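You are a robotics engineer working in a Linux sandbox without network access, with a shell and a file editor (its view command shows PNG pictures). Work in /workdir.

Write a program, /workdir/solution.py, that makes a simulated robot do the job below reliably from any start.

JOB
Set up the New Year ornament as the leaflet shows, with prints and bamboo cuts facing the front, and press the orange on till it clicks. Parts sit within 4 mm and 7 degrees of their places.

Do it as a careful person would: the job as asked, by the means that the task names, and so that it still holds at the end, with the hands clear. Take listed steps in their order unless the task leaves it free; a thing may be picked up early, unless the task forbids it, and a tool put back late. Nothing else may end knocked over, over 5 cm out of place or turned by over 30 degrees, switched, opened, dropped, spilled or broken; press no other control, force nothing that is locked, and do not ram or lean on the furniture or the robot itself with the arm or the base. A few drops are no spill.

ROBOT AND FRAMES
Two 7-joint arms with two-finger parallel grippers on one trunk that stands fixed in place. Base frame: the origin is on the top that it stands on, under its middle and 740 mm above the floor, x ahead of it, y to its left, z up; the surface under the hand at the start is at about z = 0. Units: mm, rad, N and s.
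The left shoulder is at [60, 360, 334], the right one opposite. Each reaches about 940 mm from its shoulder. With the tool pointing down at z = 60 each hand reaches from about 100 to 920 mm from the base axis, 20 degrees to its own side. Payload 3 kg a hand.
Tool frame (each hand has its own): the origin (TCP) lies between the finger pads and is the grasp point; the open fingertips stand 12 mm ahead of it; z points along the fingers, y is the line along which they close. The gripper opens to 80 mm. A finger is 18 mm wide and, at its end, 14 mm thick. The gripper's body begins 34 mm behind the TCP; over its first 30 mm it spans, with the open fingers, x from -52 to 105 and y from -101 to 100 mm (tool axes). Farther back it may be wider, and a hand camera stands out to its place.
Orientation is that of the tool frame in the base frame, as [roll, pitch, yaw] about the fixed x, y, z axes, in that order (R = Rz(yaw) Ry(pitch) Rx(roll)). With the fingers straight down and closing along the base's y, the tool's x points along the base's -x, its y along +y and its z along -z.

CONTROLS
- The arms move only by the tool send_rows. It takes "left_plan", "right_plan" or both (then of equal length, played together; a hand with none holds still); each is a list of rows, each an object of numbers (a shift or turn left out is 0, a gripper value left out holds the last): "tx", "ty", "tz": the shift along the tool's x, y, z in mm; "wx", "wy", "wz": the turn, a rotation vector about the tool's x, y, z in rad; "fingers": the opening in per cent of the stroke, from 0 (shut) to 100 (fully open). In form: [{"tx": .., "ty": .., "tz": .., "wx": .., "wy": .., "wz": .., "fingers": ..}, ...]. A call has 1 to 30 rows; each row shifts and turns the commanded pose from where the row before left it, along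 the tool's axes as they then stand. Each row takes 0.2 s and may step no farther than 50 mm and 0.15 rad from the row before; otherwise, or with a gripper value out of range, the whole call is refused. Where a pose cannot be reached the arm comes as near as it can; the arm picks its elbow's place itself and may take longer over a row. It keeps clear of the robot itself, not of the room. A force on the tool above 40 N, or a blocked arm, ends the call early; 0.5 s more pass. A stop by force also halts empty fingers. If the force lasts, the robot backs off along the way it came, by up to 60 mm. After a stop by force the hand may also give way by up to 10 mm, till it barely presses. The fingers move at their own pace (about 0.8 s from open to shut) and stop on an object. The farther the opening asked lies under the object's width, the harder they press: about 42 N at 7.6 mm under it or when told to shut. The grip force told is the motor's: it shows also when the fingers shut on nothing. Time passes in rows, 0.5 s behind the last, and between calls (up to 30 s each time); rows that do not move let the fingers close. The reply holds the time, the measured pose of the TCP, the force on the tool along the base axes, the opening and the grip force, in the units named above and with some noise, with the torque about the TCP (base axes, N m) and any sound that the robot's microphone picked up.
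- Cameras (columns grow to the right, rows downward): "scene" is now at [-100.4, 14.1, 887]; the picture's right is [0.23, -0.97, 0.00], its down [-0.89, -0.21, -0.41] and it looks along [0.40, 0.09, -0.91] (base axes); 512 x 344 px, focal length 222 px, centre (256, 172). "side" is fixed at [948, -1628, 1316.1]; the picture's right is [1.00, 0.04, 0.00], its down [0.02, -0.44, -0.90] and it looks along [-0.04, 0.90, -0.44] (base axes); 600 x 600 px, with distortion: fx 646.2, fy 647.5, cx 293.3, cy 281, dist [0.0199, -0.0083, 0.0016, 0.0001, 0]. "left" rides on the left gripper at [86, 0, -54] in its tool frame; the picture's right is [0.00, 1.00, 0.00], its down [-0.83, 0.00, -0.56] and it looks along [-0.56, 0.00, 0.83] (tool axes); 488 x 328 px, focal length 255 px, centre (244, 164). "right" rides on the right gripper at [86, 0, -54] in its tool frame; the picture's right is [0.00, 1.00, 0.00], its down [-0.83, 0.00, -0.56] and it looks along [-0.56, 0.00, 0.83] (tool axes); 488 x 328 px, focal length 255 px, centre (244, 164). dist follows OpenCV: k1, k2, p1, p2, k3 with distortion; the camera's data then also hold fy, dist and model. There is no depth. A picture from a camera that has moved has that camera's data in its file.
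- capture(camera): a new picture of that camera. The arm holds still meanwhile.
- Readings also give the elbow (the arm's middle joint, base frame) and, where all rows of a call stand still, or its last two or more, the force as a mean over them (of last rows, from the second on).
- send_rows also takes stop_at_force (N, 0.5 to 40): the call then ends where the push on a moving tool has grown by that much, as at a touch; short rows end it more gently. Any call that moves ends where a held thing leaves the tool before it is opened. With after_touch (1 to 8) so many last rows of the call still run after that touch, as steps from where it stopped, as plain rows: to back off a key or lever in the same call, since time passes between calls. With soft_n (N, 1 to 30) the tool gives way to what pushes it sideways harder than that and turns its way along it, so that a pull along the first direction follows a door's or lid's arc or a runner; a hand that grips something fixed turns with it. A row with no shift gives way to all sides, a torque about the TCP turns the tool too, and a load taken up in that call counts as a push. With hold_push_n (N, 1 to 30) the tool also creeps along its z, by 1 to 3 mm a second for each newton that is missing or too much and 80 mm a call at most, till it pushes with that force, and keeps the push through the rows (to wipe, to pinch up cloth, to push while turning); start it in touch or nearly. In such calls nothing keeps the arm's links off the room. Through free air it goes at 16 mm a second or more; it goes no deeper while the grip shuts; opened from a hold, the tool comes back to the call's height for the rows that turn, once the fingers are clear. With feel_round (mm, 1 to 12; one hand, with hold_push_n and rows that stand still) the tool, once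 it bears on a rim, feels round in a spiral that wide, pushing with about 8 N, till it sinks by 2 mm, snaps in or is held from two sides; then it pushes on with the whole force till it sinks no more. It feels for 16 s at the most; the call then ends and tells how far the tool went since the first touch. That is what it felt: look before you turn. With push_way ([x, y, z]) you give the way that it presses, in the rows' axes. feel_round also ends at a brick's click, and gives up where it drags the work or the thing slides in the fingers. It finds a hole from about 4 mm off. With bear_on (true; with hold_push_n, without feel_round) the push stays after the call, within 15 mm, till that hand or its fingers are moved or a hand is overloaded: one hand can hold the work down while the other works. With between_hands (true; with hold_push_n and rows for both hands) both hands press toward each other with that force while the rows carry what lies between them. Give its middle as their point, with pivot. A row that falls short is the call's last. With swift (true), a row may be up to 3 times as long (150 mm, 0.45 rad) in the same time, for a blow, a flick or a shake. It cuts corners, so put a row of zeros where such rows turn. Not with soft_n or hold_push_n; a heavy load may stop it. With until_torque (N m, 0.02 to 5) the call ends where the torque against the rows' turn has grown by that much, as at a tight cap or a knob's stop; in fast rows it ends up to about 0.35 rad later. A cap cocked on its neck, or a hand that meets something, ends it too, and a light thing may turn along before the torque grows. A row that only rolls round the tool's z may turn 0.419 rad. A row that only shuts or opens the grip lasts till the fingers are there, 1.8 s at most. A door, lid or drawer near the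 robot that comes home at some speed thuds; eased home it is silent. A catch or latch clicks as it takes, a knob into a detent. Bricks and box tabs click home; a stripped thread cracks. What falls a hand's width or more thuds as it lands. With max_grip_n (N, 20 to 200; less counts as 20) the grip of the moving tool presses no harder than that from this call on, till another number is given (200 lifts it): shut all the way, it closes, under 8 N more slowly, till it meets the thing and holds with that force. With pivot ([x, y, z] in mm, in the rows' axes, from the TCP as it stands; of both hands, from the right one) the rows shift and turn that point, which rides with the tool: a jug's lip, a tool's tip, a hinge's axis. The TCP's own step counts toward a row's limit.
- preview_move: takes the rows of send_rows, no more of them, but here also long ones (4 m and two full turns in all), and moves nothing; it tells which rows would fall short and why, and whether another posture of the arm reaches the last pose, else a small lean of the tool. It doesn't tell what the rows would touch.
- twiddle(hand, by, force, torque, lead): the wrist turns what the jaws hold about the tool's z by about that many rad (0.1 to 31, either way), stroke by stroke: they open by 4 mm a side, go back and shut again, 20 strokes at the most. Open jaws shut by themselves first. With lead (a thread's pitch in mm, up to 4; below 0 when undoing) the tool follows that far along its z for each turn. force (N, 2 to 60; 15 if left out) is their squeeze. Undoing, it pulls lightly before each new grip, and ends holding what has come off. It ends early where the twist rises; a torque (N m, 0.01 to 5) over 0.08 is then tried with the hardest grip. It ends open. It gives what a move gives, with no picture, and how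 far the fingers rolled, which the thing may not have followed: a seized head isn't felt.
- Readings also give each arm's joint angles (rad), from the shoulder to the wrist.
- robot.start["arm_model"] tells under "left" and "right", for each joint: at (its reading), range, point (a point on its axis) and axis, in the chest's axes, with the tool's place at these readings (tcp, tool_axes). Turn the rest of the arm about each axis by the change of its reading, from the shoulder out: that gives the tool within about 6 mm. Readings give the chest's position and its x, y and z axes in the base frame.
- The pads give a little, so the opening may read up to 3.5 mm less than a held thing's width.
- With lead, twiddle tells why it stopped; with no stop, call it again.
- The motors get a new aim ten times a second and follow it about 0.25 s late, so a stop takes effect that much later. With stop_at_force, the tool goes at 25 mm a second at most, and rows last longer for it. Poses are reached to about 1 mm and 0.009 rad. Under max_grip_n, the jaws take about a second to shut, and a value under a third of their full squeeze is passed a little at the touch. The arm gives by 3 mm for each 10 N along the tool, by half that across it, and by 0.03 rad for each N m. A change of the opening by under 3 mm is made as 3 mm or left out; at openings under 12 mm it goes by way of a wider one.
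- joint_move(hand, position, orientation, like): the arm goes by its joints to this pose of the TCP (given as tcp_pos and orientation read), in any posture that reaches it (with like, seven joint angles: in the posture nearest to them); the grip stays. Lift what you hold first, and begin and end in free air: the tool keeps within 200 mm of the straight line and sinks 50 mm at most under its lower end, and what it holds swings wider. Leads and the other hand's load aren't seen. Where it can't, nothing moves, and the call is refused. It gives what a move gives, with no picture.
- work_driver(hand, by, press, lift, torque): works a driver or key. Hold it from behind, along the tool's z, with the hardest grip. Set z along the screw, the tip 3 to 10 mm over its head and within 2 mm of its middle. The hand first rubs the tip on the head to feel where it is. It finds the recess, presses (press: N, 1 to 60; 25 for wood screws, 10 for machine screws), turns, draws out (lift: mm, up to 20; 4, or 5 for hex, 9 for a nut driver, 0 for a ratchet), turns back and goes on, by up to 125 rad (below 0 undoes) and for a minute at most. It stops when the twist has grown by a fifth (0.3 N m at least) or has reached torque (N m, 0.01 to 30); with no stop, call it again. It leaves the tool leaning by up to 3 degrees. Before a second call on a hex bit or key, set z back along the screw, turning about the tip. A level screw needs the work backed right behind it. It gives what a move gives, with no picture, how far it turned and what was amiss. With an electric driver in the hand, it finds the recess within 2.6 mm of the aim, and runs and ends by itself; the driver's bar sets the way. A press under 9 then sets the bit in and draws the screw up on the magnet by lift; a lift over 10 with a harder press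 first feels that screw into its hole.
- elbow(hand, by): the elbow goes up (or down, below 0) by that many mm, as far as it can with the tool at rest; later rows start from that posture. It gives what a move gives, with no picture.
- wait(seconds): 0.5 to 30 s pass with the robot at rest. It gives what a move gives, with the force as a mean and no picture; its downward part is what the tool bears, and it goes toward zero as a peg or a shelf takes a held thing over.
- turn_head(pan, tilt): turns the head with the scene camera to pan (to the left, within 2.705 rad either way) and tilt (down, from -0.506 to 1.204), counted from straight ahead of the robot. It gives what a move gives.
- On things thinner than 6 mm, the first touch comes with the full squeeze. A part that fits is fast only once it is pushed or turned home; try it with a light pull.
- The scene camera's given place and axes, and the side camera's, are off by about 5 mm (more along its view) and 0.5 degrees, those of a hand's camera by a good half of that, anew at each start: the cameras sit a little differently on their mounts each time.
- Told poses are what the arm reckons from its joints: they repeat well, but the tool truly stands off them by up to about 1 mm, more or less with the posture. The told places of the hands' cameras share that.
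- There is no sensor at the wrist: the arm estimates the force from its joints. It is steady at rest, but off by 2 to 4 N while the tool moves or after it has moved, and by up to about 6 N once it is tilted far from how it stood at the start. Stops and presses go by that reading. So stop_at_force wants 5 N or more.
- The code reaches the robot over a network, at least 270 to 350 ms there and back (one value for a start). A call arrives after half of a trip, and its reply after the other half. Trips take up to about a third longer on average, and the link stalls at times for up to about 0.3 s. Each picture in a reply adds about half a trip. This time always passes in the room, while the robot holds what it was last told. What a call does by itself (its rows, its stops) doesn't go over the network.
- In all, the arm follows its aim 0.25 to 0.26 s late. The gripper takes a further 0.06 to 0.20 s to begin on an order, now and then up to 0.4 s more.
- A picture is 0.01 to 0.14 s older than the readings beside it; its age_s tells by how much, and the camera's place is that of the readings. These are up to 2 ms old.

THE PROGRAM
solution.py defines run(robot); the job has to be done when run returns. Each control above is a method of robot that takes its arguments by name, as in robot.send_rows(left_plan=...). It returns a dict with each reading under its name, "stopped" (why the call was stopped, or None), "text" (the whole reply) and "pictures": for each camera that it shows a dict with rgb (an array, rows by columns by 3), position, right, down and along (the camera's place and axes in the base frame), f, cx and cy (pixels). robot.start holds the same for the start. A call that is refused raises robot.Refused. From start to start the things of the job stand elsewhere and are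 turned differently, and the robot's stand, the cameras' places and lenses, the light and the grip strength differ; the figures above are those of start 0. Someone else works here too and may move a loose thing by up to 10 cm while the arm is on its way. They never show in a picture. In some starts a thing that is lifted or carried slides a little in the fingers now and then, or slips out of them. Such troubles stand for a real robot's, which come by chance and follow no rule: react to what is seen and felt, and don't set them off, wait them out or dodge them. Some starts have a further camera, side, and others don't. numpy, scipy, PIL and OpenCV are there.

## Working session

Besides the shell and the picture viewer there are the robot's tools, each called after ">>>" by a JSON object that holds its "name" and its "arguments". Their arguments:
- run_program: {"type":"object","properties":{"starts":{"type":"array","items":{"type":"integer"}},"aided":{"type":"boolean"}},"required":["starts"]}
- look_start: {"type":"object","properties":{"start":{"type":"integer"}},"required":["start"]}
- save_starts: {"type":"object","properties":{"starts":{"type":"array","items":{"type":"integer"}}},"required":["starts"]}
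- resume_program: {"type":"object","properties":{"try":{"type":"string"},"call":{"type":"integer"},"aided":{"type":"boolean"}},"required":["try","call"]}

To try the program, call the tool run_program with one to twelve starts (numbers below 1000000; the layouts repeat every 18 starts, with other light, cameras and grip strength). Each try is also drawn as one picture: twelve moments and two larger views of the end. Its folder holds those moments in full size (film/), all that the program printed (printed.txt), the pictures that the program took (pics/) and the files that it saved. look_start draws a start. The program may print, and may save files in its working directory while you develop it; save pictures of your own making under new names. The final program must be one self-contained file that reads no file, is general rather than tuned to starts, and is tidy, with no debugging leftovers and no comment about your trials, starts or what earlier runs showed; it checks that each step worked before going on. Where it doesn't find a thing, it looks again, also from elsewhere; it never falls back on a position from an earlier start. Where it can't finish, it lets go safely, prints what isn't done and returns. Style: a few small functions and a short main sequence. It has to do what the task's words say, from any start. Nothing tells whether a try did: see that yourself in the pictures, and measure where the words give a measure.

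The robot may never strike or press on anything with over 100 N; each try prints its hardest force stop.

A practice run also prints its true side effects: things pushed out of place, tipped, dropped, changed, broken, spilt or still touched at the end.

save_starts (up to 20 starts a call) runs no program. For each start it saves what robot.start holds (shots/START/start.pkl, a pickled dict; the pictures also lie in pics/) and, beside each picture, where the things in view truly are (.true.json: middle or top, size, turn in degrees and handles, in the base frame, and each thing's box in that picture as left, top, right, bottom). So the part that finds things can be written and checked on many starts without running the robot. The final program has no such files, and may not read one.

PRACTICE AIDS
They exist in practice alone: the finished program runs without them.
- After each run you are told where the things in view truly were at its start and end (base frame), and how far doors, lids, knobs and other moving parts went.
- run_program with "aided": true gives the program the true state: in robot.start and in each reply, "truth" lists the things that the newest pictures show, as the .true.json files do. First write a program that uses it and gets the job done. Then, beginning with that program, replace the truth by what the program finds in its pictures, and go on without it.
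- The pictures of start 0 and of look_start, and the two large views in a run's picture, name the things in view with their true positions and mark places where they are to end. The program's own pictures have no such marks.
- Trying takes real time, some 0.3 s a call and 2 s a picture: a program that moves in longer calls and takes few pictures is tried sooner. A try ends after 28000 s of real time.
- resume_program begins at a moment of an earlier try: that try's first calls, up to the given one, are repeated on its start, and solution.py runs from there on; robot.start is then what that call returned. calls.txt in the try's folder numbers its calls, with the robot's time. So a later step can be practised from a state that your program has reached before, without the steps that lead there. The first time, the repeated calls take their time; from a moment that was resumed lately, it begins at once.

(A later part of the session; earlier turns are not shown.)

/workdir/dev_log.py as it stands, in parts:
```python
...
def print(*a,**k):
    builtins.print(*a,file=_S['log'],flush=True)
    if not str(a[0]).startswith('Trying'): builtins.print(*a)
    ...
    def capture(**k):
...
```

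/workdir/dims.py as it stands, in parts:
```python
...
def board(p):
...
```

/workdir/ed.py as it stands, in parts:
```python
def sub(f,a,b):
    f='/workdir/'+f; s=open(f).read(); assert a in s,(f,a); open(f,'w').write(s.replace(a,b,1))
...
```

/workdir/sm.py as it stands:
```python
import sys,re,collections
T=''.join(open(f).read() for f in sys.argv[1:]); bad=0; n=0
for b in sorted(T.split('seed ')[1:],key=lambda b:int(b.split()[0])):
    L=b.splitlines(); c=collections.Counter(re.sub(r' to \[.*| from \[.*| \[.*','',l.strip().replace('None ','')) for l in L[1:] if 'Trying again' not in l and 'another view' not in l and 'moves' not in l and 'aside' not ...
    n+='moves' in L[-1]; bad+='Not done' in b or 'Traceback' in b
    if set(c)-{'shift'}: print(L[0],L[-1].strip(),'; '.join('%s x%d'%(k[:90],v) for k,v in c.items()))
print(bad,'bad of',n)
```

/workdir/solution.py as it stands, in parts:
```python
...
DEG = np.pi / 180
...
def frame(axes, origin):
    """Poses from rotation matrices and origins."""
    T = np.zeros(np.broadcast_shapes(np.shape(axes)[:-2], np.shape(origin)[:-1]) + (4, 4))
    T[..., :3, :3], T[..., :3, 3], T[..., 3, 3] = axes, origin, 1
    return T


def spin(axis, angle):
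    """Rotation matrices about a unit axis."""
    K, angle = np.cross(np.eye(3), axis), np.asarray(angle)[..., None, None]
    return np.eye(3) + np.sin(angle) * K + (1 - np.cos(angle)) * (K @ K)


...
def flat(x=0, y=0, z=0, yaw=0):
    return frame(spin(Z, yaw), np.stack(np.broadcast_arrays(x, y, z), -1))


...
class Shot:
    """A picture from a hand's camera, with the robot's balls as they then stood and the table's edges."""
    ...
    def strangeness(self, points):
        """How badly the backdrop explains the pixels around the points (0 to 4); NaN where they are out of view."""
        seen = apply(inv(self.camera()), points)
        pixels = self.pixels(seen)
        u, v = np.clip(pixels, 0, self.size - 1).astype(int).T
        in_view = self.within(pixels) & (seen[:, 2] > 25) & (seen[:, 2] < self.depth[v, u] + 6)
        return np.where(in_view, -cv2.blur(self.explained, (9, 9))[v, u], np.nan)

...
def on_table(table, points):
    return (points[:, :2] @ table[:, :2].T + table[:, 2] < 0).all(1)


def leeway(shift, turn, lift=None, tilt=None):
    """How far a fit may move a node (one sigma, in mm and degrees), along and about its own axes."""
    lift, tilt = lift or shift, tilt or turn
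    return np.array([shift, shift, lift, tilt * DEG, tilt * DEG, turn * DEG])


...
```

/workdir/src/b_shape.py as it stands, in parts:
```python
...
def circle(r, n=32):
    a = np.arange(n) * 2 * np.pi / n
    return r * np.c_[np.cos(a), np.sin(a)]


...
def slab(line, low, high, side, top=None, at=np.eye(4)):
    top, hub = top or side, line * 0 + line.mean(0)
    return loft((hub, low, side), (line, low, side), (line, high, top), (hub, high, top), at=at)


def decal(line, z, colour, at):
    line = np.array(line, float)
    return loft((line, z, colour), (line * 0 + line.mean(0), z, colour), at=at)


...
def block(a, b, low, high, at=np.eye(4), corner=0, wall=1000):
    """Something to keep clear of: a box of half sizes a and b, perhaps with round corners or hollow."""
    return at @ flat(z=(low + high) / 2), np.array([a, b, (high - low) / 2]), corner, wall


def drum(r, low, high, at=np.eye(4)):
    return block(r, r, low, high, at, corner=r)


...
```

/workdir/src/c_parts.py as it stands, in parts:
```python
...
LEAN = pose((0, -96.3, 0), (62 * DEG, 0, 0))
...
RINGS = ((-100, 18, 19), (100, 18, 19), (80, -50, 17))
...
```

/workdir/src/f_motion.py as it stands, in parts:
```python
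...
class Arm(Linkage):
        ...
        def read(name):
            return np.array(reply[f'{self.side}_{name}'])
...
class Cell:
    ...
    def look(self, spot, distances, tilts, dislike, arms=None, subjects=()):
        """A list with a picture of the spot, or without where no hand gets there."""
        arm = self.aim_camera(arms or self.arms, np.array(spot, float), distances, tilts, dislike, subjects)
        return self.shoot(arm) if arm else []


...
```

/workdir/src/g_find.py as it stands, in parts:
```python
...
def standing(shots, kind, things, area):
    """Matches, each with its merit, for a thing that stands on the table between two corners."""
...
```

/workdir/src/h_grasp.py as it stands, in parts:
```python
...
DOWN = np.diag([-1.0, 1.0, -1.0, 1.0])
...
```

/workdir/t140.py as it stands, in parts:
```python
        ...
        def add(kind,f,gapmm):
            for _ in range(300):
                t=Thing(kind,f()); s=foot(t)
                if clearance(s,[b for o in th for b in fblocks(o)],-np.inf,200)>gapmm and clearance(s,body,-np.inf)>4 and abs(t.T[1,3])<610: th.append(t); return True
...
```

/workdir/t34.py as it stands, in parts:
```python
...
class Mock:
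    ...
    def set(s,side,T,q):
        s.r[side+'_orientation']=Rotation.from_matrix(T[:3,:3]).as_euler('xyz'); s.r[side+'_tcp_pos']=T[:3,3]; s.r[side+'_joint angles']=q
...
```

```bash
cd /workdir; for f in src/*.py; do awk -v f=$f 'length>120 && $0 !~ /^ *LOG\(/ {print f": "$0}' $f; done
```

```text
src/b_shape.py:     low = np.flatnonzero(centres[:, 2] - radii < far + max([T[2, 3] + abs(T[2, :3]) @ h for T, h, _, _ in blocks] + [0]))
src/c_parts.py:     half = np.array([(5.6, 16.4), (5.6, 22.3), (8, 21), (9.3, 23), (6, 26.2), (9, 26.5), (9, 29), (7.6, 29.3), (8, 34.8)])
src/c_parts.py:     corners = np.array([[-39, -3], [23, -17], [40, 3], [-24, 17], [-16, 10], [32, 2], [32, 35], [-16, 44]]) * size + [x, y]
src/c_parts.py:     [block(138, 82, 0, 14), block(23, 23, 0, 21), block(106, 7, 0, 32, flat(0, 70)), block(17, 6, 0, 27, flat(-80, -52)),
src/c_parts.py:     lathe((45, 11.2, RED), (38, 11.2, WHITE), (0, 11.2, WHITE), n=4), slab(circle(6, 16), 11, 21.5, WOOD, at=flat(0, -5)),
src/c_parts.py:     turned(ORANGE, (4.7, 7.6, 11.2, 14.1, 15.5, 14.7, 12.6, 9, 3.6, 0), (0, 0, 2.5, 6.1, 11, 15.9, 19.6, 22.7, 24.4, 24.5))],
src/f_motion.py:         shots = [Shot(arm, self.robot.capture(camera=arm.side)['pictures'][arm.side], spheres, self.table) for arm in arms]
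src/g_find.py:     spots = spots[(np.nansum([shot.strangeness(spots) - 0.8 for shot in shots], 0) > 0) & on_table(shots[0].table, spots)]
src/g_find.py:             for shot in cell.look(board.T[:3, 3], (250, 290), [tilt], lambda w: 3 * np.maximum(w @ ways.T, 0).sum(1), [arm]):
src/h_grasp.py:     A thing that lies is best taken so that the hand can set it upright; if need be, with the very tips or by its ends."""
src/h_grasp.py:             for T, width, dislike, family in jaws for pitch in range(-170, 190, 10) for back in range(0, 1 + 16 * lying, 4)]
src/h_grasp.py:     tips = flat(-spare, 0, dots[:, 2].min() + 13, heading * DEG) @ frame(spin(Y, pitch * DEG), 0 * Z) @ DOWN @ flat(z=-8)
src/i_job.py:     play = leeway(1, 1, 0.5, 0.5) if thing.parent else leeway(2, 3, 0.7, 0.1) if thing.standing() else leeway(2, 8, tilt=2)
src/i_job.py:     ways = flat(np.outer(distance * np.cos(heading * DEG), share), np.outer(distance * np.sin(heading * DEG), share), height)
```

```bash
cd /workdir; export OMP_NUM_THREADS=1 OPENBLAS_NUM_THREADS=1; cat > e8.py <<'E'
from ed import *
sub('src/b_shape.py',"""    low = np.flatnonzero(centres[:, 2] - radii < far + max([T[2, 3] + abs(T[2, :3]) @ h for T, h, _, _ in blocks] + [0]))
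""","""    top = max([T[2, 3] + abs(T[2, :3]) @ half for T, half, _, _ in blocks] + [0])
    low = np.flatnonzero(centres[:, 2] - radii < far + top)
""")
sub('src/c_parts.py',"""(6, 26.2), (9, 26.5), (9, 29)""","""(6, 26.2),
                     (9, 26.5), (9, 29)""")
sub('src/c_parts.py',"""[-16, 44]]) * size + [x, y]
    return [decal(corners[:4], 0.1, board, LEAN)] + [decal(corners[4:], 0.2, screen, LEAN) for _ in range(bool(screen))]
""","""[-16, 44]])
    lower, upper = np.split(corners * size + [x, y], 2)
    return [decal(lower, 0.1, board, LEAN)] + ([decal(upper, 0.2, screen, LEAN)] if screen else [])
""")
sub('src/c_parts.py',""" block(17, 6, 0, 27, flat(-80, -52)),
     *[drum(r + 2, 0, 22, flat(x, y)) for x, y, r in RINGS]], [((""","""
     block(17, 6, 0, 27, flat(-80, -52)), *[drum(r + 2, 0, 22, flat(x, y)) for x, y, r in RINGS]],
    [((""")
sub('src/c_parts.py',"n=4), slab(circle(6, 16)","n=4),\n    slab(circle(6, 16)")
sub('src/c_parts.py',"3.6, 0), (0, 0, 2.5","3.6, 0),\n           (0, 0, 2.5")
sub('src/f_motion.py',"""        shots = [Shot(arm, self.robot.capture(camera=arm.side)['pictures'][arm.side], spheres, self.table) for arm in arms]
""","""        pictures = [self.robot.capture(camera=arm.side)['pictures'][arm.side] for arm in arms]
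        shots = [Shot(arm, picture, spheres, self.table) for arm, picture in zip(arms, pictures)]
""")
sub('src/g_find.py',"""    spots = spots[(np.nansum([shot.strangeness(spots) - 0.8 for shot in shots], 0) > 0) & on_table(shots[0].table, spots)]
""","""    odd = np.nansum([shot.strangeness(spots) - 0.8 for shot in shots], 0) > 0
    spots = spots[odd & on_table(shots[0].table, spots)]
""")
sub('src/g_find.py',"""            for shot in cell.look(board.T[:3, 3], (250, 290), [tilt], lambda w: 3 * np.maximum(w @ ways.T, 0).sum(1), [arm]):
""","""            for shot in cell.look(board.T[:3, 3], (250, 290), [tilt],
                                  lambda towards: 3 * np.maximum(towards @ ways.T, 0).sum(1), [arm]):
""")
sub('src/h_grasp.py',"so that the hand can set it upright; if need be, with the very tips or by its ends.","so that it can be set upright; if need be, with the tips or by its ends.")
sub('src/h_grasp.py',"""in jaws for pitch in""","""in jaws
            for pitch in""")
sub('src/h_grasp.py',"""    tips = flat(-spare, 0, dots[:, 2].min() + 13, heading * DEG) @ frame(spin(Y, pitch * DEG), 0 * Z) @ DOWN @ flat(z=-8)
""","""    leaning = frame(spin(Y, pitch * DEG), 0 * Z) @ DOWN @ flat(z=-8)
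    tips = flat(-spare, 0, dots[:, 2].min() + 13, heading * DEG) @ leaning
""")
sub('src/i_job.py',"""    play = leeway(1, 1, 0.5, 0.5) if thing.parent else leeway(2, 3, 0.7, 0.1) if thing.standing() else leeway(2, 8, tilt=2)
""","""    on_its_own = leeway(2, 3, 0.7, 0.1) if thing.standing() else leeway(2, 8, tilt=2)
    play = leeway(1, 1, 0.5, 0.5) if thing.parent else on_its_own
""")
sub('src/i_job.py',"""    ways = flat(np.outer(distance * np.cos(heading * DEG), share), np.outer(distance * np.sin(heading * DEG), share), height)
""","""    x, y = distance * np.cos(heading * DEG), distance * np.sin(heading * DEG)
    ways = flat(np.outer(x, share), np.outer(y, share), height)
""")
E
python e8.py; python build.py; awk 'length>120' solution.py; python - <<'E'
import ast,re,collections
s=open('/workdir/solution.py').read(); t=ast.parse(s)
names=collections.Counter(re.findall(r'[A-Za-z_]\w*',s))
defs=set()
for n in ast.walk(t):
    if isinstance(n,(ast.FunctionDef,ast.ClassDef)): defs.add(n.name)
    if isinstance(n,ast.Name) and isinstance(n.ctx,ast.Store): defs.add(n.id)
    if isinstance(n,ast.Attribute) and isinstance(n.ctx,ast.Store): defs.add(n.attr)
    if isinstance(n,ast.arg): defs.add(n.arg)
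print([d for d in defs if names[d]<2])
for n in ast.walk(t):
    if isinstance(n,ast.FunctionDef):
        st={x.id for x in ast.walk(n) if isinstance(x,ast.Name) and isinstance(x.ctx,ast.Store)}|{a.arg for a in n.args.args}; ld={x.id for x in ast.walk(n) if isinstance(x,ast.Name) and isinstance(x.ctx,ast.Load)}
        if st-ld-{'_'}: print(n.name,st-ld)
print(sorted([(n.end_lineno-n.lineno+1,n.name) for n in ast.walk(t) if isinstance(n,ast.FunctionDef)])[-8:])
E
python build.py dev_log.py; python t34.py 14 | tail -5; rm -rf old/src_037; cp -r src old/src_037; (python t140.py $(seq 60 139) > o3.txt 2>&1 &)
```

```text
['BOARD_TOP']
insert {'stopped'}
__init__ {'self'}
[(21, 'likeness'), (23, '__init__'), (25, 'seize'), (25, 'trace'), (26, 'find'), (27, 'set_up'), (29, 'aim_camera'), (33, 'fit')]
layout 14
   barrel aside to [400. 120.]
   414 moves, 57 s
```

>>> {"name": "run_program", "arguments": {"starts": [159,160,161,162,163,164,165,169,172,173,174,176]}}

```text
start 159: the program ran to its end; ended at 1326 s after 715 calls; force stops 0; side effects: none; picture: runs/037_start159/film.png
truly, at the start (base frame, mm): lacquer board middle [320.0, 130.0, 16.0], turned -90.0 degrees; offering stand foot middle [259.0, 329.0, 22.0], turned -177.0 degrees; offering tray middle [307.0, 603.0, 15.0], turned 138.0 degrees; large mochi middle [466.0, 192.0, 17.0], turned -35.0 degrees; straw tub middle [230.0, -271.0, 17.0], turned 6.0 degrees; bamboo bundle middle [331.0, -82.0, 50.0], turned -88.0 degrees; straw tub middle [186.0, 132.0, 17.0], turned -46.0 degrees; bamboo bundle middle [397.0, -155.0, 50.0], turned -97.0 degrees; sake barrel middle [185.0, -11.0, 18.0], turned -171.0 degrees; gold screen middle [503.0, -168.0, 71.0], turned -91.0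 degrees; red fan middle [444.0, -117.0, 61.0], turned -91.0 degrees; greeting plaque middle [442.0, -227.0, 41.0], turned -91.0 degrees; toy orange middle [381.0, 342.0, 12.0], turned -165.0 degrees; leaflet middle [634.0, 353.0, 133.0], turned -86.0 degrees; ornament holder middle [473.0, -167.0, 14.0], turned -91.0 degrees
truly, at the end (base frame, mm): lacquer board middle [320.0, 130.0, 16.0], turned -90.0 degrees; offering stand foot middle [321.0, 130.0, 36.0], turned -90.0 degrees; offering tray middle [321.0, 130.0, 65.0], turned -90.0 degrees; large mochi middle [317.0, 131.0, 79.0], turned 143.0 degrees; small mochi middle [317.0, 132.0, 102.0], turned -55.0 degrees; straw tub middle [338.0, 30.0, 31.0], turned -89.0 degrees; bamboo bundle middle [338.0, 29.0, 69.0], turned -90.0 degrees; straw tub middle [338.0, 229.0, 31.0], turned -56.0 degrees; bamboo bundle middle [338.0, 230.0, 69.0], turned -90.0 degrees; sake barrel middle [270.0, 50.0, 32.0], turned -89.0 degrees; gold screen middle [390.0, 130.0, 77.0], turned -90.0 degrees; red fan middle [359.0, 130.0, 115.0], turned -90.0 degrees; greeting plaque middle [268.0, 210.0, 47.0], turned -90.0 degrees; toy orange middle [317.0, 132.0, 121.0], turned 94.0 degrees

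start 160: the program ran to its end; ended at 1528 s after 812 calls; force stops 0; side effects: none; picture: runs/037_start160/film.png
truly, at the start (base frame, mm): lacquer board middle [414.0, 126.0, 16.0], turned 173.0 degrees; offering stand foot middle [282.0, 330.0, 22.0], turned -95.0 degrees; offering tray middle [207.0, 505.0, 15.0], turned 9.0 degrees; large mochi middle [391.0, 474.0, 17.0], turned -127.0 degrees; small mochi middle [155.0, 203.0, 15.0], turned 17.0 degrees; straw tub middle [261.0, -156.0, 17.0], turned 159.0 degrees; bamboo bundle middle [278.0, -7.0, 50.0], turned -66.0 degrees; straw tub middle [228.0, 186.0, 17.0], turned -143.0 degrees; bamboo bundle middle [300.0, -64.0, 50.0], turned -138.0 degrees; sake barrel middle [196.0, -37.0, 18.0], turned -100.0 degrees; gold screen middle [493.0, -176.0, 71.0], turned -102.0 degrees; red fan middle [445.0, -114.0, 61.0], turned -102.0 degrees; greeting plaque middle [422.0, -222.0, 41.0], turned -102.0 degrees; leaflet middle [695.0, 370.0, 133.0], turned -83.0 degrees; ornament holder middle [464.0, -170.0, 14.0], turned -102.0 degrees
truly, at the end (base frame, mm): lacquer board middle [414.0, 126.0, 16.0], turned 173.0 degrees; offering stand foot middle [414.0, 125.0, 36.0], turned -97.0 degrees; offering tray middle [414.0, 124.0, 65.0], turned 173.0 degrees; large mochi middle [415.0, 130.0, 79.0], turned -100.0 degrees; small mochi middle [415.0, 129.0, 102.0], turned 110.0 degrees; straw tub middle [313.0, 120.0, 31.0], turned -114.0 degrees; bamboo bundle middle [511.0, 97.0, 69.0], turned 173.0 degrees; straw tub middle [511.0, 97.0, 31.0], turned -51.0 degrees; bamboo bundle middle [313.0, 120.0, 69.0], turned 172.0 degrees; sake barrel middle [341.0, 184.0, 32.0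], turned 171.0 degrees; gold screen middle [406.0, 57.0, 77.0], turned 173.0 degrees; red fan middle [410.0, 86.0, 115.0], turned 173.0 degrees; greeting plaque middle [500.0, 168.0, 47.0], turned 173.0 degrees; toy orange middle [415.0, 129.0, 121.0], turned -10.0 degrees

start 161: the program ran to its end; ended at 1416 s after 778 calls; force stops 0; side effects: none; picture: runs/037_start161/film.png
truly, at the start (base frame, mm): lacquer board middle [353.0, 12.0, 16.0], turned -94.0 degrees; offering stand foot middle [540.0, -51.0, 22.0], turned -125.0 degrees; offering tray middle [501.0, 324.0, 15.0], turned 105.0 degrees; large mochi middle [138.0, 168.0, 17.0], turned -64.0 degrees; small mochi middle [521.0, 54.0, 15.0], turned -51.0 degrees; straw tub middle [273.0, -323.0, 17.0], turned -1.0 degrees; bamboo bundle middle [244.0, -257.0, 50.0], turned -41.0 degrees; straw tub middle [231.0, -416.0, 17.0], turned 146.0 degrees; bamboo bundle middle [414.0, -345.0, 50.0], turned -103.0 degrees; sake barrel middle [151.0, 24.0, 18.0], turned 114.0 degrees; gold screen middle [565.0, -241.0, 71.0], turned -80.0 degrees; red fan middle [497.0, -202.0, 61.0], turned -80.0 degrees; greeting plaque middle [516.0, -310.0, 41.0], turned -80.0 degrees; leaflet middle [710.0, 145.0, 133.0], turned -93.0 degrees; ornament holder middle [535.0, -246.0, 14.0], turned -80.0 degrees
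truly, at the end (base frame, mm): lacquer board middle [353.0, 12.0, 16.0], turned -94.0 degrees; offering stand foot middle [353.0, 13.0, 36.0], turned 176.0 degrees; offering tray middle [354.0, 13.0, 65.0], turned -94.0 degrees; large mochi middle [349.0, 13.0, 79.0], turned -171.0 degrees; small mochi middle [349.0, 13.0, 102.0], turned 123.0 degrees; straw tub middle [378.0, 110.0, 31.0], turned 43.0 degrees; bamboo bundle middle [363.0, -89.0, 69.0], turned -93.0 degrees; straw tub middle [363.0, -89.0, 31.0], turned 33.0 degrees; bamboo bundle middle [378.0, 110.0, 69.0], turned -93.0 degrees; sake barrel middle [297.0, -64.0, 32.0], turned -93.0 degrees; gold screen middle [422.0, 7.0, 77.0], turned -94.0 degrees; red fan middle [392.0, 10.0, 115.0], turned -94.0 degrees; greeting plaque middle [307.0, 95.0, 47.0], turned -94.0 degrees; toy orange middle [349.0, 13.0, 121.0], turned -161.0 degrees

start 162: the program ran to its end; ended at 1605 s after 853 calls; force stops 0; side effects: none; picture: runs/037_start162/film.png
truly, at the start (base frame, mm): lacquer board middle [237.0, 103.0, 16.0], turned 134.0 degrees; offering stand foot middle [373.0, 465.0, 22.0], turned -117.0 degrees; offering tray middle [219.0, 346.0, 15.0], turned 119.0 degrees; large mochi middle [464.0, 295.0, 17.0], turned -24.0 degrees; small mochi middle [248.0, 544.0, 15.0], turned -31.0 degrees; straw tub middle [586.0, -82.0, 17.0], turned -31.0 degrees; bamboo bundle middle [274.0, -147.0, 50.0], turned -79.0 degrees; straw tub middle [298.0, -339.0, 17.0], turned -119.0 degrees; bamboo bundle middle [233.0, -220.0, 50.0], turned -162.0 degrees; sake barrel middle [577.0, -204.0, 18.0], turned 145.0 degrees; gold screen middle [486.0, -228.0, 71.0], turned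 -87.0 degrees; red fan middle [423.0, -181.0, 61.0], turned -87.0 degrees; greeting plaque middle [429.0, -291.0, 41.0], turned -87.0 degrees; toy orange middle [440.0, 376.0, 12.0], turned -154.0 degrees; ornament holder middle [456.0, -230.0, 14.0], turned -87.0 degrees; leaflet middle [677.0, 204.0, 133.0], turned -102.0 degrees
truly, at the end (base frame, mm): lacquer board middle [260.0, 45.0, 16.0], turned 124.0 degrees; offering stand foot middle [260.0, 45.0, 36.0], turned -146.0 degrees; offering tray middle [259.0, 45.0, 65.0], turned 123.0 degrees; large mochi middle [264.0, 49.0, 79.0], turned 60.0 degrees; small mochi middle [265.0, 49.0, 102.0], turned -99.0 degrees; straw tub middle [189.0, 118.0, 31.0], turned 128.0 degrees; bamboo bundle middle [189.0, 118.0, 69.0], turned 123.0 degrees; straw tub middle [301.0, -48.0, 31.0], turned 129.0 degrees; bamboo bundle middle [301.0, -48.0, 69.0], turned 123.0 degrees; sake barrel middle [256.0, 139.0, 32.0], turned 123.0 degrees; gold screen middle [201.0, 7.0, 77.0], turned 124.0 degrees; red fan middle [228.0, 25.0, 115.0], turned 124.0 degrees; greeting plaque middle [347.0, 7.0, 47.0], turned 124.0 degrees; toy orange middle [265.0, 49.0, 121.0], turned 38.0 degrees

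start 163: the program ran to its end; ended at 1329 s after 685 calls; force stops 0; side effects: none; picture: runs/037_start163/film.png
truly, at the start (base frame, mm): lacquer board middle [345.0, 164.0, 16.0], turned -99.0 degrees; offering stand foot middle [505.0, 140.0, 22.0], turned -22.0 degrees; offering tray middle [225.0, 422.0, 15.0], turned 59.0 degrees; large mochi middle [559.0, 248.0, 17.0], turned 92.0 degrees; small mochi middle [474.0, 515.0, 15.0], turned 101.0 degrees; straw tub middle [166.0, 18.0, 17.0], turned -146.0 degrees; bamboo bundle middle [294.0, -84.0, 50.0], turned -80.0 degrees; straw tub middle [187.0, -103.0, 17.0], turned -59.0 degrees; bamboo bundle middle [368.0, -160.0, 50.0], turned -124.0 degrees; sake barrel middle [251.0, -38.0, 18.0], turned 94.0 degrees; gold screen middle [559.0, -174.0, 71.0], turned -75.0 degrees; red fan middle [488.0, -142.0, 61.0], turned -75.0 degrees; greeting plaque middle [517.0, -248.0, 41.0], turned -75.0 degrees; toy orange middle [412.0, 354.0, 12.0], turned -52.0 degrees; leaflet middle [718.0, 320.0, 133.0], turned -89.0 degrees; ornament holder middle [530.0, -182.0, 14.0], turned -75.0 degrees
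truly, at the end (base frame, mm): lacquer board middle [345.0, 164.0, 16.0], turned -99.0 degrees; offering stand foot middle [345.0, 164.0, 36.0], turned -10.0 degrees; offering tray middle [345.0, 165.0, 65.0], turned -100.0 degrees; large mochi middle [340.0, 165.0, 79.0], turned 95.0 degrees; small mochi middle [340.0, 165.0, 102.0], turned -107.0 degrees; straw tub middle [379.0, 259.0, 31.0], turned -92.0 degrees; bamboo bundle middle [379.0, 260.0, 69.0], turned -100.0 degrees; straw tub middle [346.0, 62.0, 31.0], turned -53.0 degrees; bamboo bundle middle [347.0, 61.0, 69.0], turned -100.0 degrees; sake barrel middle [283.0, 93.0, 32.0], turned -98.0 degrees; gold screen middle [417.0, 152.0, 77.0], turned -99.0 degrees; red fan middle [385.0, 158.0, 115.0], turned -100.0 degrees; greeting plaque middle [307.0, 251.0, 47.0], turned -99.0 degrees; toy orange middle [340.0, 165.0, 121.0], turned -159.0 degrees

start 164: the program ran to its end; ended at 1395 s after 768 calls; force stops 0; side effects: none; picture: runs/037_start164/film.png
truly, at the start (base frame, mm): lacquer board middle [421.0, -51.0, 16.0], turned -84.0 degrees; offering stand foot middle [236.0, -64.0, 22.0], turned -5.0 degrees; offering tray middle [116.0, 150.0, 15.0], turned -7.0 degrees; large mochi middle [452.0, 185.0, 17.0], turned -74.0 degrees; small mochi middle [381.0, 338.0, 15.0], turned -171.0 degrees; straw tub middle [136.0, -43.0, 17.0], turned -42.0 degrees; bamboo bundle middle [252.0, -367.0, 50.0], turned -58.0 degrees; straw tub middle [346.0, -317.0, 17.0], turned -119.0 degrees; bamboo bundle middle [350.0, -401.0, 50.0], turned -155.0 degrees; sake barrel middle [215.0, -213.0, 18.0], turned 167.0 degrees; gold screen middle [506.0, -455.0, 71.0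], turned -76.0 degrees; red fan middle [436.0, -421.0, 61.0], turned -76.0 degrees; greeting plaque middle [462.0, -528.0, 41.0], turned -76.0 degrees; toy orange middle [297.0, 148.0, 12.0], turned 141.0 degrees; leaflet middle [675.0, -51.0, 133.0], turned -103.0 degrees; ornament holder middle [477.0, -462.0, 14.0], turned -76.0 degrees
truly, at the end (base frame, mm): lacquer board middle [421.0, -51.0, 16.0], turned -84.0 degrees; offering stand foot middle [421.0, -51.0, 36.0], turned 6.0 degrees; offering tray middle [421.0, -51.0, 65.0], turned -84.0 degrees; large mochi middle [416.0, -51.0, 79.0], turned -132.0 degrees; small mochi middle [417.0, -50.0, 102.0], turned 62.0 degrees; straw tub middle [430.0, 49.0, 31.0], turned 89.0 degrees; bamboo bundle middle [449.0, -148.0, 69.0], turned -85.0 degrees; straw tub middle [449.0, -148.0, 31.0], turned 102.0 degrees; bamboo bundle middle [430.0, 50.0, 69.0], turned -86.0 degrees; sake barrel middle [378.0, -135.0, 32.0], turned -83.0 degrees; gold screen middle [491.0, -44.0, 77.0], turned -84.0 degrees; red fan middle [459.0, -47.0, 115.0], turned -84.0 degrees; greeting plaque middle [362.0, 23.0, 47.0], turned -84.0 degrees; toy orange middle [417.0, -50.0, 121.0], turned -17.0 degrees

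start 165: the program ran to its end; ended at 1319 s after 720 calls; force stops 0; side effects: none; picture: runs/037_start165/film.png
truly, at the start (base frame, mm): lacquer board middle [419.0, 36.0, 16.0], turned 2.0 degrees; offering stand foot middle [341.0, 309.0, 22.0], turned 145.0 degrees; offering tray middle [328.0, 468.0, 15.0], turned -136.0 degrees; large mochi middle [307.0, 188.0, 17.0], turned 45.0 degrees; small mochi middle [110.0, 137.0, 15.0], turned 126.0 degrees; straw tub middle [237.0, -293.0, 17.0], turned 50.0 degrees; bamboo bundle middle [310.0, -104.0, 50.0], turned -63.0 degrees; straw tub middle [187.0, 113.0, 17.0], turned -147.0 degrees; bamboo bundle middle [282.0, -237.0, 50.0], turned -143.0 degrees; sake barrel middle [352.0, -226.0, 18.0], turned 109.0 degrees; gold screen middle [533.0, -197.0, 71.0], turned -73.0 degrees; red fan middle [461.0, -167.0, 61.0], turned -73.0 degrees; greeting plaque middle [493.0, -272.0, 41.0], turned -73.0 degrees; toy orange middle [438.0, 493.0, 12.0], turned -165.0 degrees; leaflet middle [701.0, 180.0, 133.0], turned -97.0 degrees; ornament holder middle [504.0, -206.0, 14.0], turned -73.0 degrees
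truly, at the end (base frame, mm): lacquer board middle [397.0, 48.0, 16.0], turned 2.0 degrees; offering stand foot middle [398.0, 48.0, 36.0], turned 92.0 degrees; offering tray middle [398.0, 48.0, 65.0], turned 2.0 degrees; large mochi middle [398.0, 43.0, 79.0], turned -84.0 degrees; small mochi middle [398.0, 43.0, 102.0], turned 49.0 degrees; straw tub middle [497.0, 69.0, 31.0], turned 2.0 degrees; bamboo bundle middle [297.0, 62.0, 69.0], turned 1.0 degrees; straw tub middle [297.0, 62.0, 31.0], turned 47.0 degrees; bamboo bundle middle [497.0, 70.0, 69.0], turned 1.0 degrees; sake barrel middle [479.0, 0.0, 32.0], turned 2.0 degrees; gold screen middle [396.0, 121.0, 77.0], turned 2.0 degrees; red fan middle [397.0, 85.0, 115.0], turned 2.0 degrees; greeting plaque middle [319.0, -6.0, 47.0], turned 2.0 degrees; toy orange middle [398.0, 43.0, 121.0], turned 105.0 degrees

start 169: the program ran to its end; ended at 2015 s after 1009 calls; force stops 0; side effects: none; picture: runs/037_start169/film.png
truly, at the start (base frame, mm): lacquer board middle [166.0, 121.0, 16.0], turned -85.0 degrees; offering stand foot middle [466.0, 154.0, 22.0], turned -58.0 degrees; offering tray middle [214.0, 490.0, 15.0], turned 96.0 degrees; large mochi middle [446.0, 266.0, 17.0], turned -87.0 degrees; small mochi middle [335.0, 302.0, 15.0], turned 165.0 degrees; straw tub middle [62.0, -177.0, 17.0], turned 149.0 degrees; bamboo bundle middle [231.0, -65.0, 50.0], turned -49.0 degrees; straw tub middle [151.0, -222.0, 17.0], turned 111.0 degrees; bamboo bundle middle [251.0, -254.0, 50.0], turned -151.0 degrees; sake barrel middle [316.0, -51.0, 18.0], turned -114.0 degrees; gold screen middle [456.0, -226.0, 71.0], turned -73.0 degrees; red fan middle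 [384.0, -196.0, 61.0], turned -73.0 degrees; greeting plaque middle [417.0, -301.0, 41.0], turned -73.0 degrees; toy orange middle [293.0, 385.0, 12.0], turned -166.0 degrees; leaflet middle [653.0, 215.0, 133.0], turned -94.0 degrees; ornament holder middle [428.0, -235.0, 14.0], turned -73.0 degrees
truly, at the end (base frame, mm): lacquer board middle [246.0, 80.0, 16.0], turned -96.0 degrees; offering stand foot middle [246.0, 81.0, 36.0], turned -96.0 degrees; offering tray middle [246.0, 81.0, 65.0], turned -96.0 degrees; large mochi middle [241.0, 81.0, 79.0], turned -90.0 degrees; small mochi middle [241.0, 81.0, 102.0], turned -32.0 degrees; straw tub middle [275.0, 178.0, 31.0], turned 162.0 degrees; bamboo bundle middle [275.0, 178.0, 69.0], turned -98.0 degrees; straw tub middle [253.0, -21.0, 31.0], turned -4.0 degrees; bamboo bundle middle [252.0, -22.0, 69.0], turned -97.0 degrees; sake barrel middle [188.0, 6.0, 32.0], turned -95.0 degrees; gold screen middle [315.0, 73.0, 77.0], turned -96.0 degrees; red fan middle [284.0, 77.0, 115.0], turned -96.0 degrees; greeting plaque middle [204.0, 165.0, 47.0], turned -96.0 degrees; toy orange middle [241.0, 81.0, 121.0], turned 130.0 degrees

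start 172: the program ran to its end; ended at 1343 s after 721 calls; force stops 0; side effects: none; picture: runs/037_start172/film.png
truly, at the start (base frame, mm): lacquer board middle [358.0, 68.0, 16.0], turned -19.0 degrees; offering stand foot middle [353.0, 278.0, 22.0], turned 171.0 degrees; offering tray middle [191.0, 521.0, 15.0], turned 166.0 degrees; large mochi middle [256.0, 257.0, 17.0], turned 129.0 degrees; small mochi middle [515.0, 283.0, 15.0], turned 34.0 degrees; straw tub middle [115.0, -174.0, 17.0], turned -88.0 degrees; bamboo bundle middle [329.0, -115.0, 50.0], turned -100.0 degrees; straw tub middle [201.0, -214.0, 17.0], turned 130.0 degrees; bamboo bundle middle [307.0, -180.0, 50.0], turned -163.0 degrees; sake barrel middle [575.0, -216.0, 18.0], turned 107.0 degrees; gold screen middle [482.0, -252.0, 71.0], turned -86.0 degrees; red fan middle [419.0, -206.0, 61.0], turned -86.0 degrees; toy orange middle [442.0, 400.0, 12.0], turned -79.0 degrees; leaflet middle [683.0, 308.0, 133.0], turned -90.0 degrees; ornament holder middle [452.0, -254.0, 14.0], turned -86.0 degrees
truly, at the end (base frame, mm): lacquer board middle [358.0, 68.0, 16.0], turned -19.0 degrees; offering stand foot middle [358.0, 69.0, 36.0], turned 161.0 degrees; offering tray middle [358.0, 68.0, 65.0], turned -19.0 degrees; large mochi middle [356.0, 64.0, 79.0], turned 138.0 degrees; small mochi middle [356.0, 65.0, 102.0], turned -178.0 degrees; straw tub middle [269.0, 118.0, 31.0], turned 63.0 degrees; bamboo bundle middle [269.0, 118.0, 69.0], turned -19.0 degrees; straw tub middle [458.0, 52.0, 31.0], turned 96.0 degrees; bamboo bundle middle [458.0, 52.0, 69.0], turned -20.0 degrees; sake barrel middle [417.0, -4.0, 32.0], turned -21.0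 degrees; gold screen middle [380.0, 135.0, 77.0], turned -19.0 degrees; red fan middle [370.0, 104.0, 115.0], turned -19.0 degrees; greeting plaque middle [266.0, 46.0, 47.0], turned -19.0 degrees; toy orange middle [356.0, 65.0, 121.0], turned -176.0 degrees

start 173: the program ran to its end; ended at 1482 s after 784 calls; force stops 0; side effects: none; picture: runs/037_start173/film.png
truly, at the start (base frame, mm): lacquer board middle [240.0, 138.0, 16.0], turned -171.0 degrees; offering stand foot middle [291.0, 340.0, 22.0], turned -172.0 degrees; offering tray middle [187.0, 552.0, 15.0], turned 25.0 degrees; large mochi middle [497.0, 379.0, 17.0], turned -125.0 degrees; small mochi middle [433.0, 203.0, 15.0], turned -1.0 degrees; straw tub middle [550.0, 90.0, 17.0], turned 2.0 degrees; bamboo bundle middle [286.0, -45.0, 50.0], turned -66.0 degrees; straw tub middle [133.0, -99.0, 17.0], turned 148.0 degrees; bamboo bundle middle [296.0, -136.0, 50.0], turned -94.0 degrees; sake barrel middle [194.0, -217.0, 18.0], turned -161.0 degrees; gold screen middle [467.0, -165.0, 71.0], turned -90.0 degrees; red fan middle [407.0, -115.0, 61.0], turned -90.0 degrees; greeting plaque middle [408.0, -225.0, 41.0], turned -90.0 degrees; toy orange middle [411.0, 439.0, 12.0], turned -159.0 degrees; leaflet middle [683.0, 274.0, 133.0], turned -91.0 degrees; ornament holder middle [437.0, -165.0, 14.0], turned -90.0 degrees
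truly, at the end (base frame, mm): lacquer board middle [265.0, 138.0, 16.0], turned -148.0 degrees; offering stand foot middle [265.0, 138.0, 36.0], turned -58.0 degrees; offering tray middle [264.0, 138.0, 65.0], turned -149.0 degrees; large mochi middle [262.0, 142.0, 79.0], turned 97.0 degrees; small mochi middle [262.0, 143.0, 102.0], turned 109.0 degrees; straw tub middle [360.0, 175.0, 31.0], turned -138.0 degrees; bamboo bundle middle [189.0, 70.0, 69.0], turned -148.0 degrees; straw tub middle [189.0, 70.0, 31.0], turned -42.0 degrees; bamboo bundle middle [360.0, 175.0, 69.0], turned -148.0 degrees; sake barrel middle [170.0, 138.0, 32.0], turned -148.0 degrees; gold screen middle [302.0, 78.0, 77.0], turned -148.0 degrees; red fan middle [285.0, 106.0, 115.0], turned -149.0 degrees; greeting plaque middle [306.0, 223.0, 47.0], turned -148.0 degrees; toy orange middle [262.0, 143.0, 121.0], turned 38.0 degrees

start 174: the program ran to its end; ended at 1621 s after 868 calls; force stops 0; side effects: none; picture: runs/037_start174/film.png
truly, at the start (base frame, mm): lacquer board middle [255.0, -71.0, 16.0], turned -6.0 degrees; offering stand foot middle [312.0, 96.0, 22.0], turned -29.0 degrees; offering tray middle [471.0, 392.0, 15.0], turned -35.0 degrees; large mochi middle [219.0, 293.0, 17.0], turned -119.0 degrees; small mochi middle [214.0, 101.0, 15.0], turned -134.0 degrees; straw tub middle [548.0, -237.0, 17.0], turned 55.0 degrees; bamboo bundle middle [379.0, -247.0, 50.0], turned -99.0 degrees; straw tub middle [159.0, -235.0, 17.0], turned -160.0 degrees; bamboo bundle middle [311.0, -265.0, 50.0], turned -137.0 degrees; sake barrel middle [562.0, -299.0, 18.0], turned -38.0 degrees; gold screen middle [490.0, -320.0, 71.0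], turned -90.0 degrees; red fan middle [430.0, -270.0, 61.0], turned -90.0 degrees; greeting plaque middle [430.0, -380.0, 41.0], turned -90.0 degrees; toy orange middle [399.0, 228.0, 12.0], turned 144.0 degrees; leaflet middle [586.0, 79.0, 133.0], turned -102.0 degrees; ornament holder middle [460.0, -320.0, 14.0], turned -90.0 degrees
truly, at the end (base frame, mm): lacquer board middle [293.0, -49.0, 16.0], turned -18.0 degrees; offering stand foot middle [293.0, -49.0, 36.0], turned -18.0 degrees; offering tray middle [293.0, -49.0, 65.0], turned -17.0 degrees; large mochi middle [292.0, -53.0, 79.0], turned -155.0 degrees; small mochi middle [293.0, -52.0, 102.0], turned 48.0 degrees; straw tub middle [203.0, -2.0, 31.0], turned 4.0 degrees; bamboo bundle middle [202.0, -2.0, 69.0], turned -18.0 degrees; straw tub middle [394.0, -62.0, 31.0], turned 125.0 degrees; bamboo bundle middle [394.0, -63.0, 69.0], turned -17.0 degrees; sake barrel middle [354.0, -121.0, 32.0], turned -17.0 degrees; gold screen middle [314.0, 18.0, 77.0], turned -18.0 degrees; red fan middle [305.0, -12.0, 115.0], turned -17.0 degrees; greeting plaque middle [201.0, -74.0, 47.0], turned -17.0 degrees; toy orange middle [293.0, -52.0, 121.0], turned 86.0 degrees

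start 176: the program ran to its end; ended at 1660 s after 846 calls; force stops 0; side effects: none; picture: runs/037_start176/film.png
truly, at the start (base frame, mm): lacquer board middle [357.0, -121.0, 16.0], turned 8.0 degrees; offering stand foot middle [200.0, 58.0, 22.0], turned 104.0 degrees; offering tray middle [418.0, 266.0, 15.0], turned -113.0 degrees; large mochi middle [511.0, 97.0, 17.0], turned -157.0 degrees; small mochi middle [249.0, 212.0, 15.0], turned 32.0 degrees; straw tub middle [203.0, -354.0, 17.0], turned 108.0 degrees; bamboo bundle middle [300.0, -344.0, 50.0], turned -29.0 degrees; straw tub middle [260.0, -544.0, 17.0], turned -3.0 degrees; bamboo bundle middle [275.0, -409.0, 50.0], turned -140.0 degrees; sake barrel middle [182.0, -544.0, 18.0], turned 143.0 degrees; gold screen middle [488.0, -381.0, 71.0], turned -98.0 degrees; red fan middle [436.0, -323.0, 61.0], turned -98.0 degrees; greeting plaque middle [420.0, -432.0, 41.0], turned -98.0 degrees; toy orange middle [307.0, 67.0, 12.0], turned -58.0 degrees; leaflet middle [702.0, 88.0, 133.0], turned -89.0 degrees; ornament holder middle [458.0, -377.0, 14.0], turned -98.0 degrees
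truly, at the end (base frame, mm): lacquer board middle [357.0, -121.0, 16.0], turned 8.0 degrees; offering stand foot middle [358.0, -121.0, 36.0], turned 8.0 degrees; offering tray middle [357.0, -120.0, 65.0], turned 8.0 degrees; large mochi middle [359.0, -125.0, 79.0], turned 112.0 degrees; small mochi middle [359.0, -125.0, 102.0], turned 120.0 degrees; straw tub middle [454.0, -91.0, 31.0], turned 45.0 degrees; bamboo bundle middle [454.0, -91.0, 69.0], turned 7.0 degrees; straw tub middle [255.0, -117.0, 31.0], turned -98.0 degrees; bamboo bundle middle [256.0, -117.0, 69.0], turned 6.0 degrees; sake barrel middle [443.0, -161.0, 32.0], turned 9.0 degrees; gold screen middle [347.0, -52.0, 77.0], turned 8.0 degrees; red fan middle [352.0, -83.0, 115.0], turned 8.0 degrees; greeting plaque middle [285.0, -183.0, 47.0], turned 8.0 degrees; toy orange middle [359.0, -125.0, 121.0], turned -108.0 degrees
```

```bash
cd /workdir && grep -n "BOARD_TOP\|BOARD_CORNERS" -r src/ dev_log.py; grep -n "stopped" src/i_job.py; python sm.py o3.txt | tail -20; wc -l src/*.py solution.py; cat build.py
```

```text
src/j_main.py:154:    rim = balls(4, np.linspace(BOARD_CORNERS, np.roll(BOARD_CORNERS, 1, 0), 16).reshape(-1, 3))
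src/c_parts.py:14:BOARD_TOP, BOARD_CORNERS = 14, np.c_[rect(138, 82), [8] * 4]
199:        stopped = cell.slide(arm, tool, step=1.3, stop_at_force=TOUCH)
200:        LOG('inserted %s %s' % (bool(stopped), arm.force), cell, seat.thing, [])
96 225 moves, 45 s TROUBLE no hand has room for the tub x14; Not done, as no hand has room for the tub: tub, bamboo, bamboo, barrel, plaque x1
115 183 moves, 170 s TROUBLE no hand has room for the orange x14; Not done, as no hand has room for the orange: orange, tub, tub, bamboo, bamboo, barrel, pl x1
2 bad of 65
   102 src/a_base.py
   125 src/b_shape.py
   194 src/c_parts.py
   238 src/d_vision.py
   102 src/e_arm.py
   290 src/f_motion.py
   335 src/g_find.py
   183 src/h_grasp.py
   247 src/i_job.py
   222 src/j_main.py
  2122 solution.py
  4160 total
"""python build.py [dev.py ...]: joins src/*.py (and any dev files) into solution.py"""
import glob,sys
parts=[open(f).read().strip('\n') for f in sorted(glob.glob('/workdir/src/*.py'))+sys.argv[1:]]
text='\n\n\n'.join(parts)+'\n'
if len(sys.argv)==1: text=''.join(l for l in text.splitlines(True) if not l.lstrip().startswith('LOG('))
open('/workdir/solution.py','w').write(text)
```

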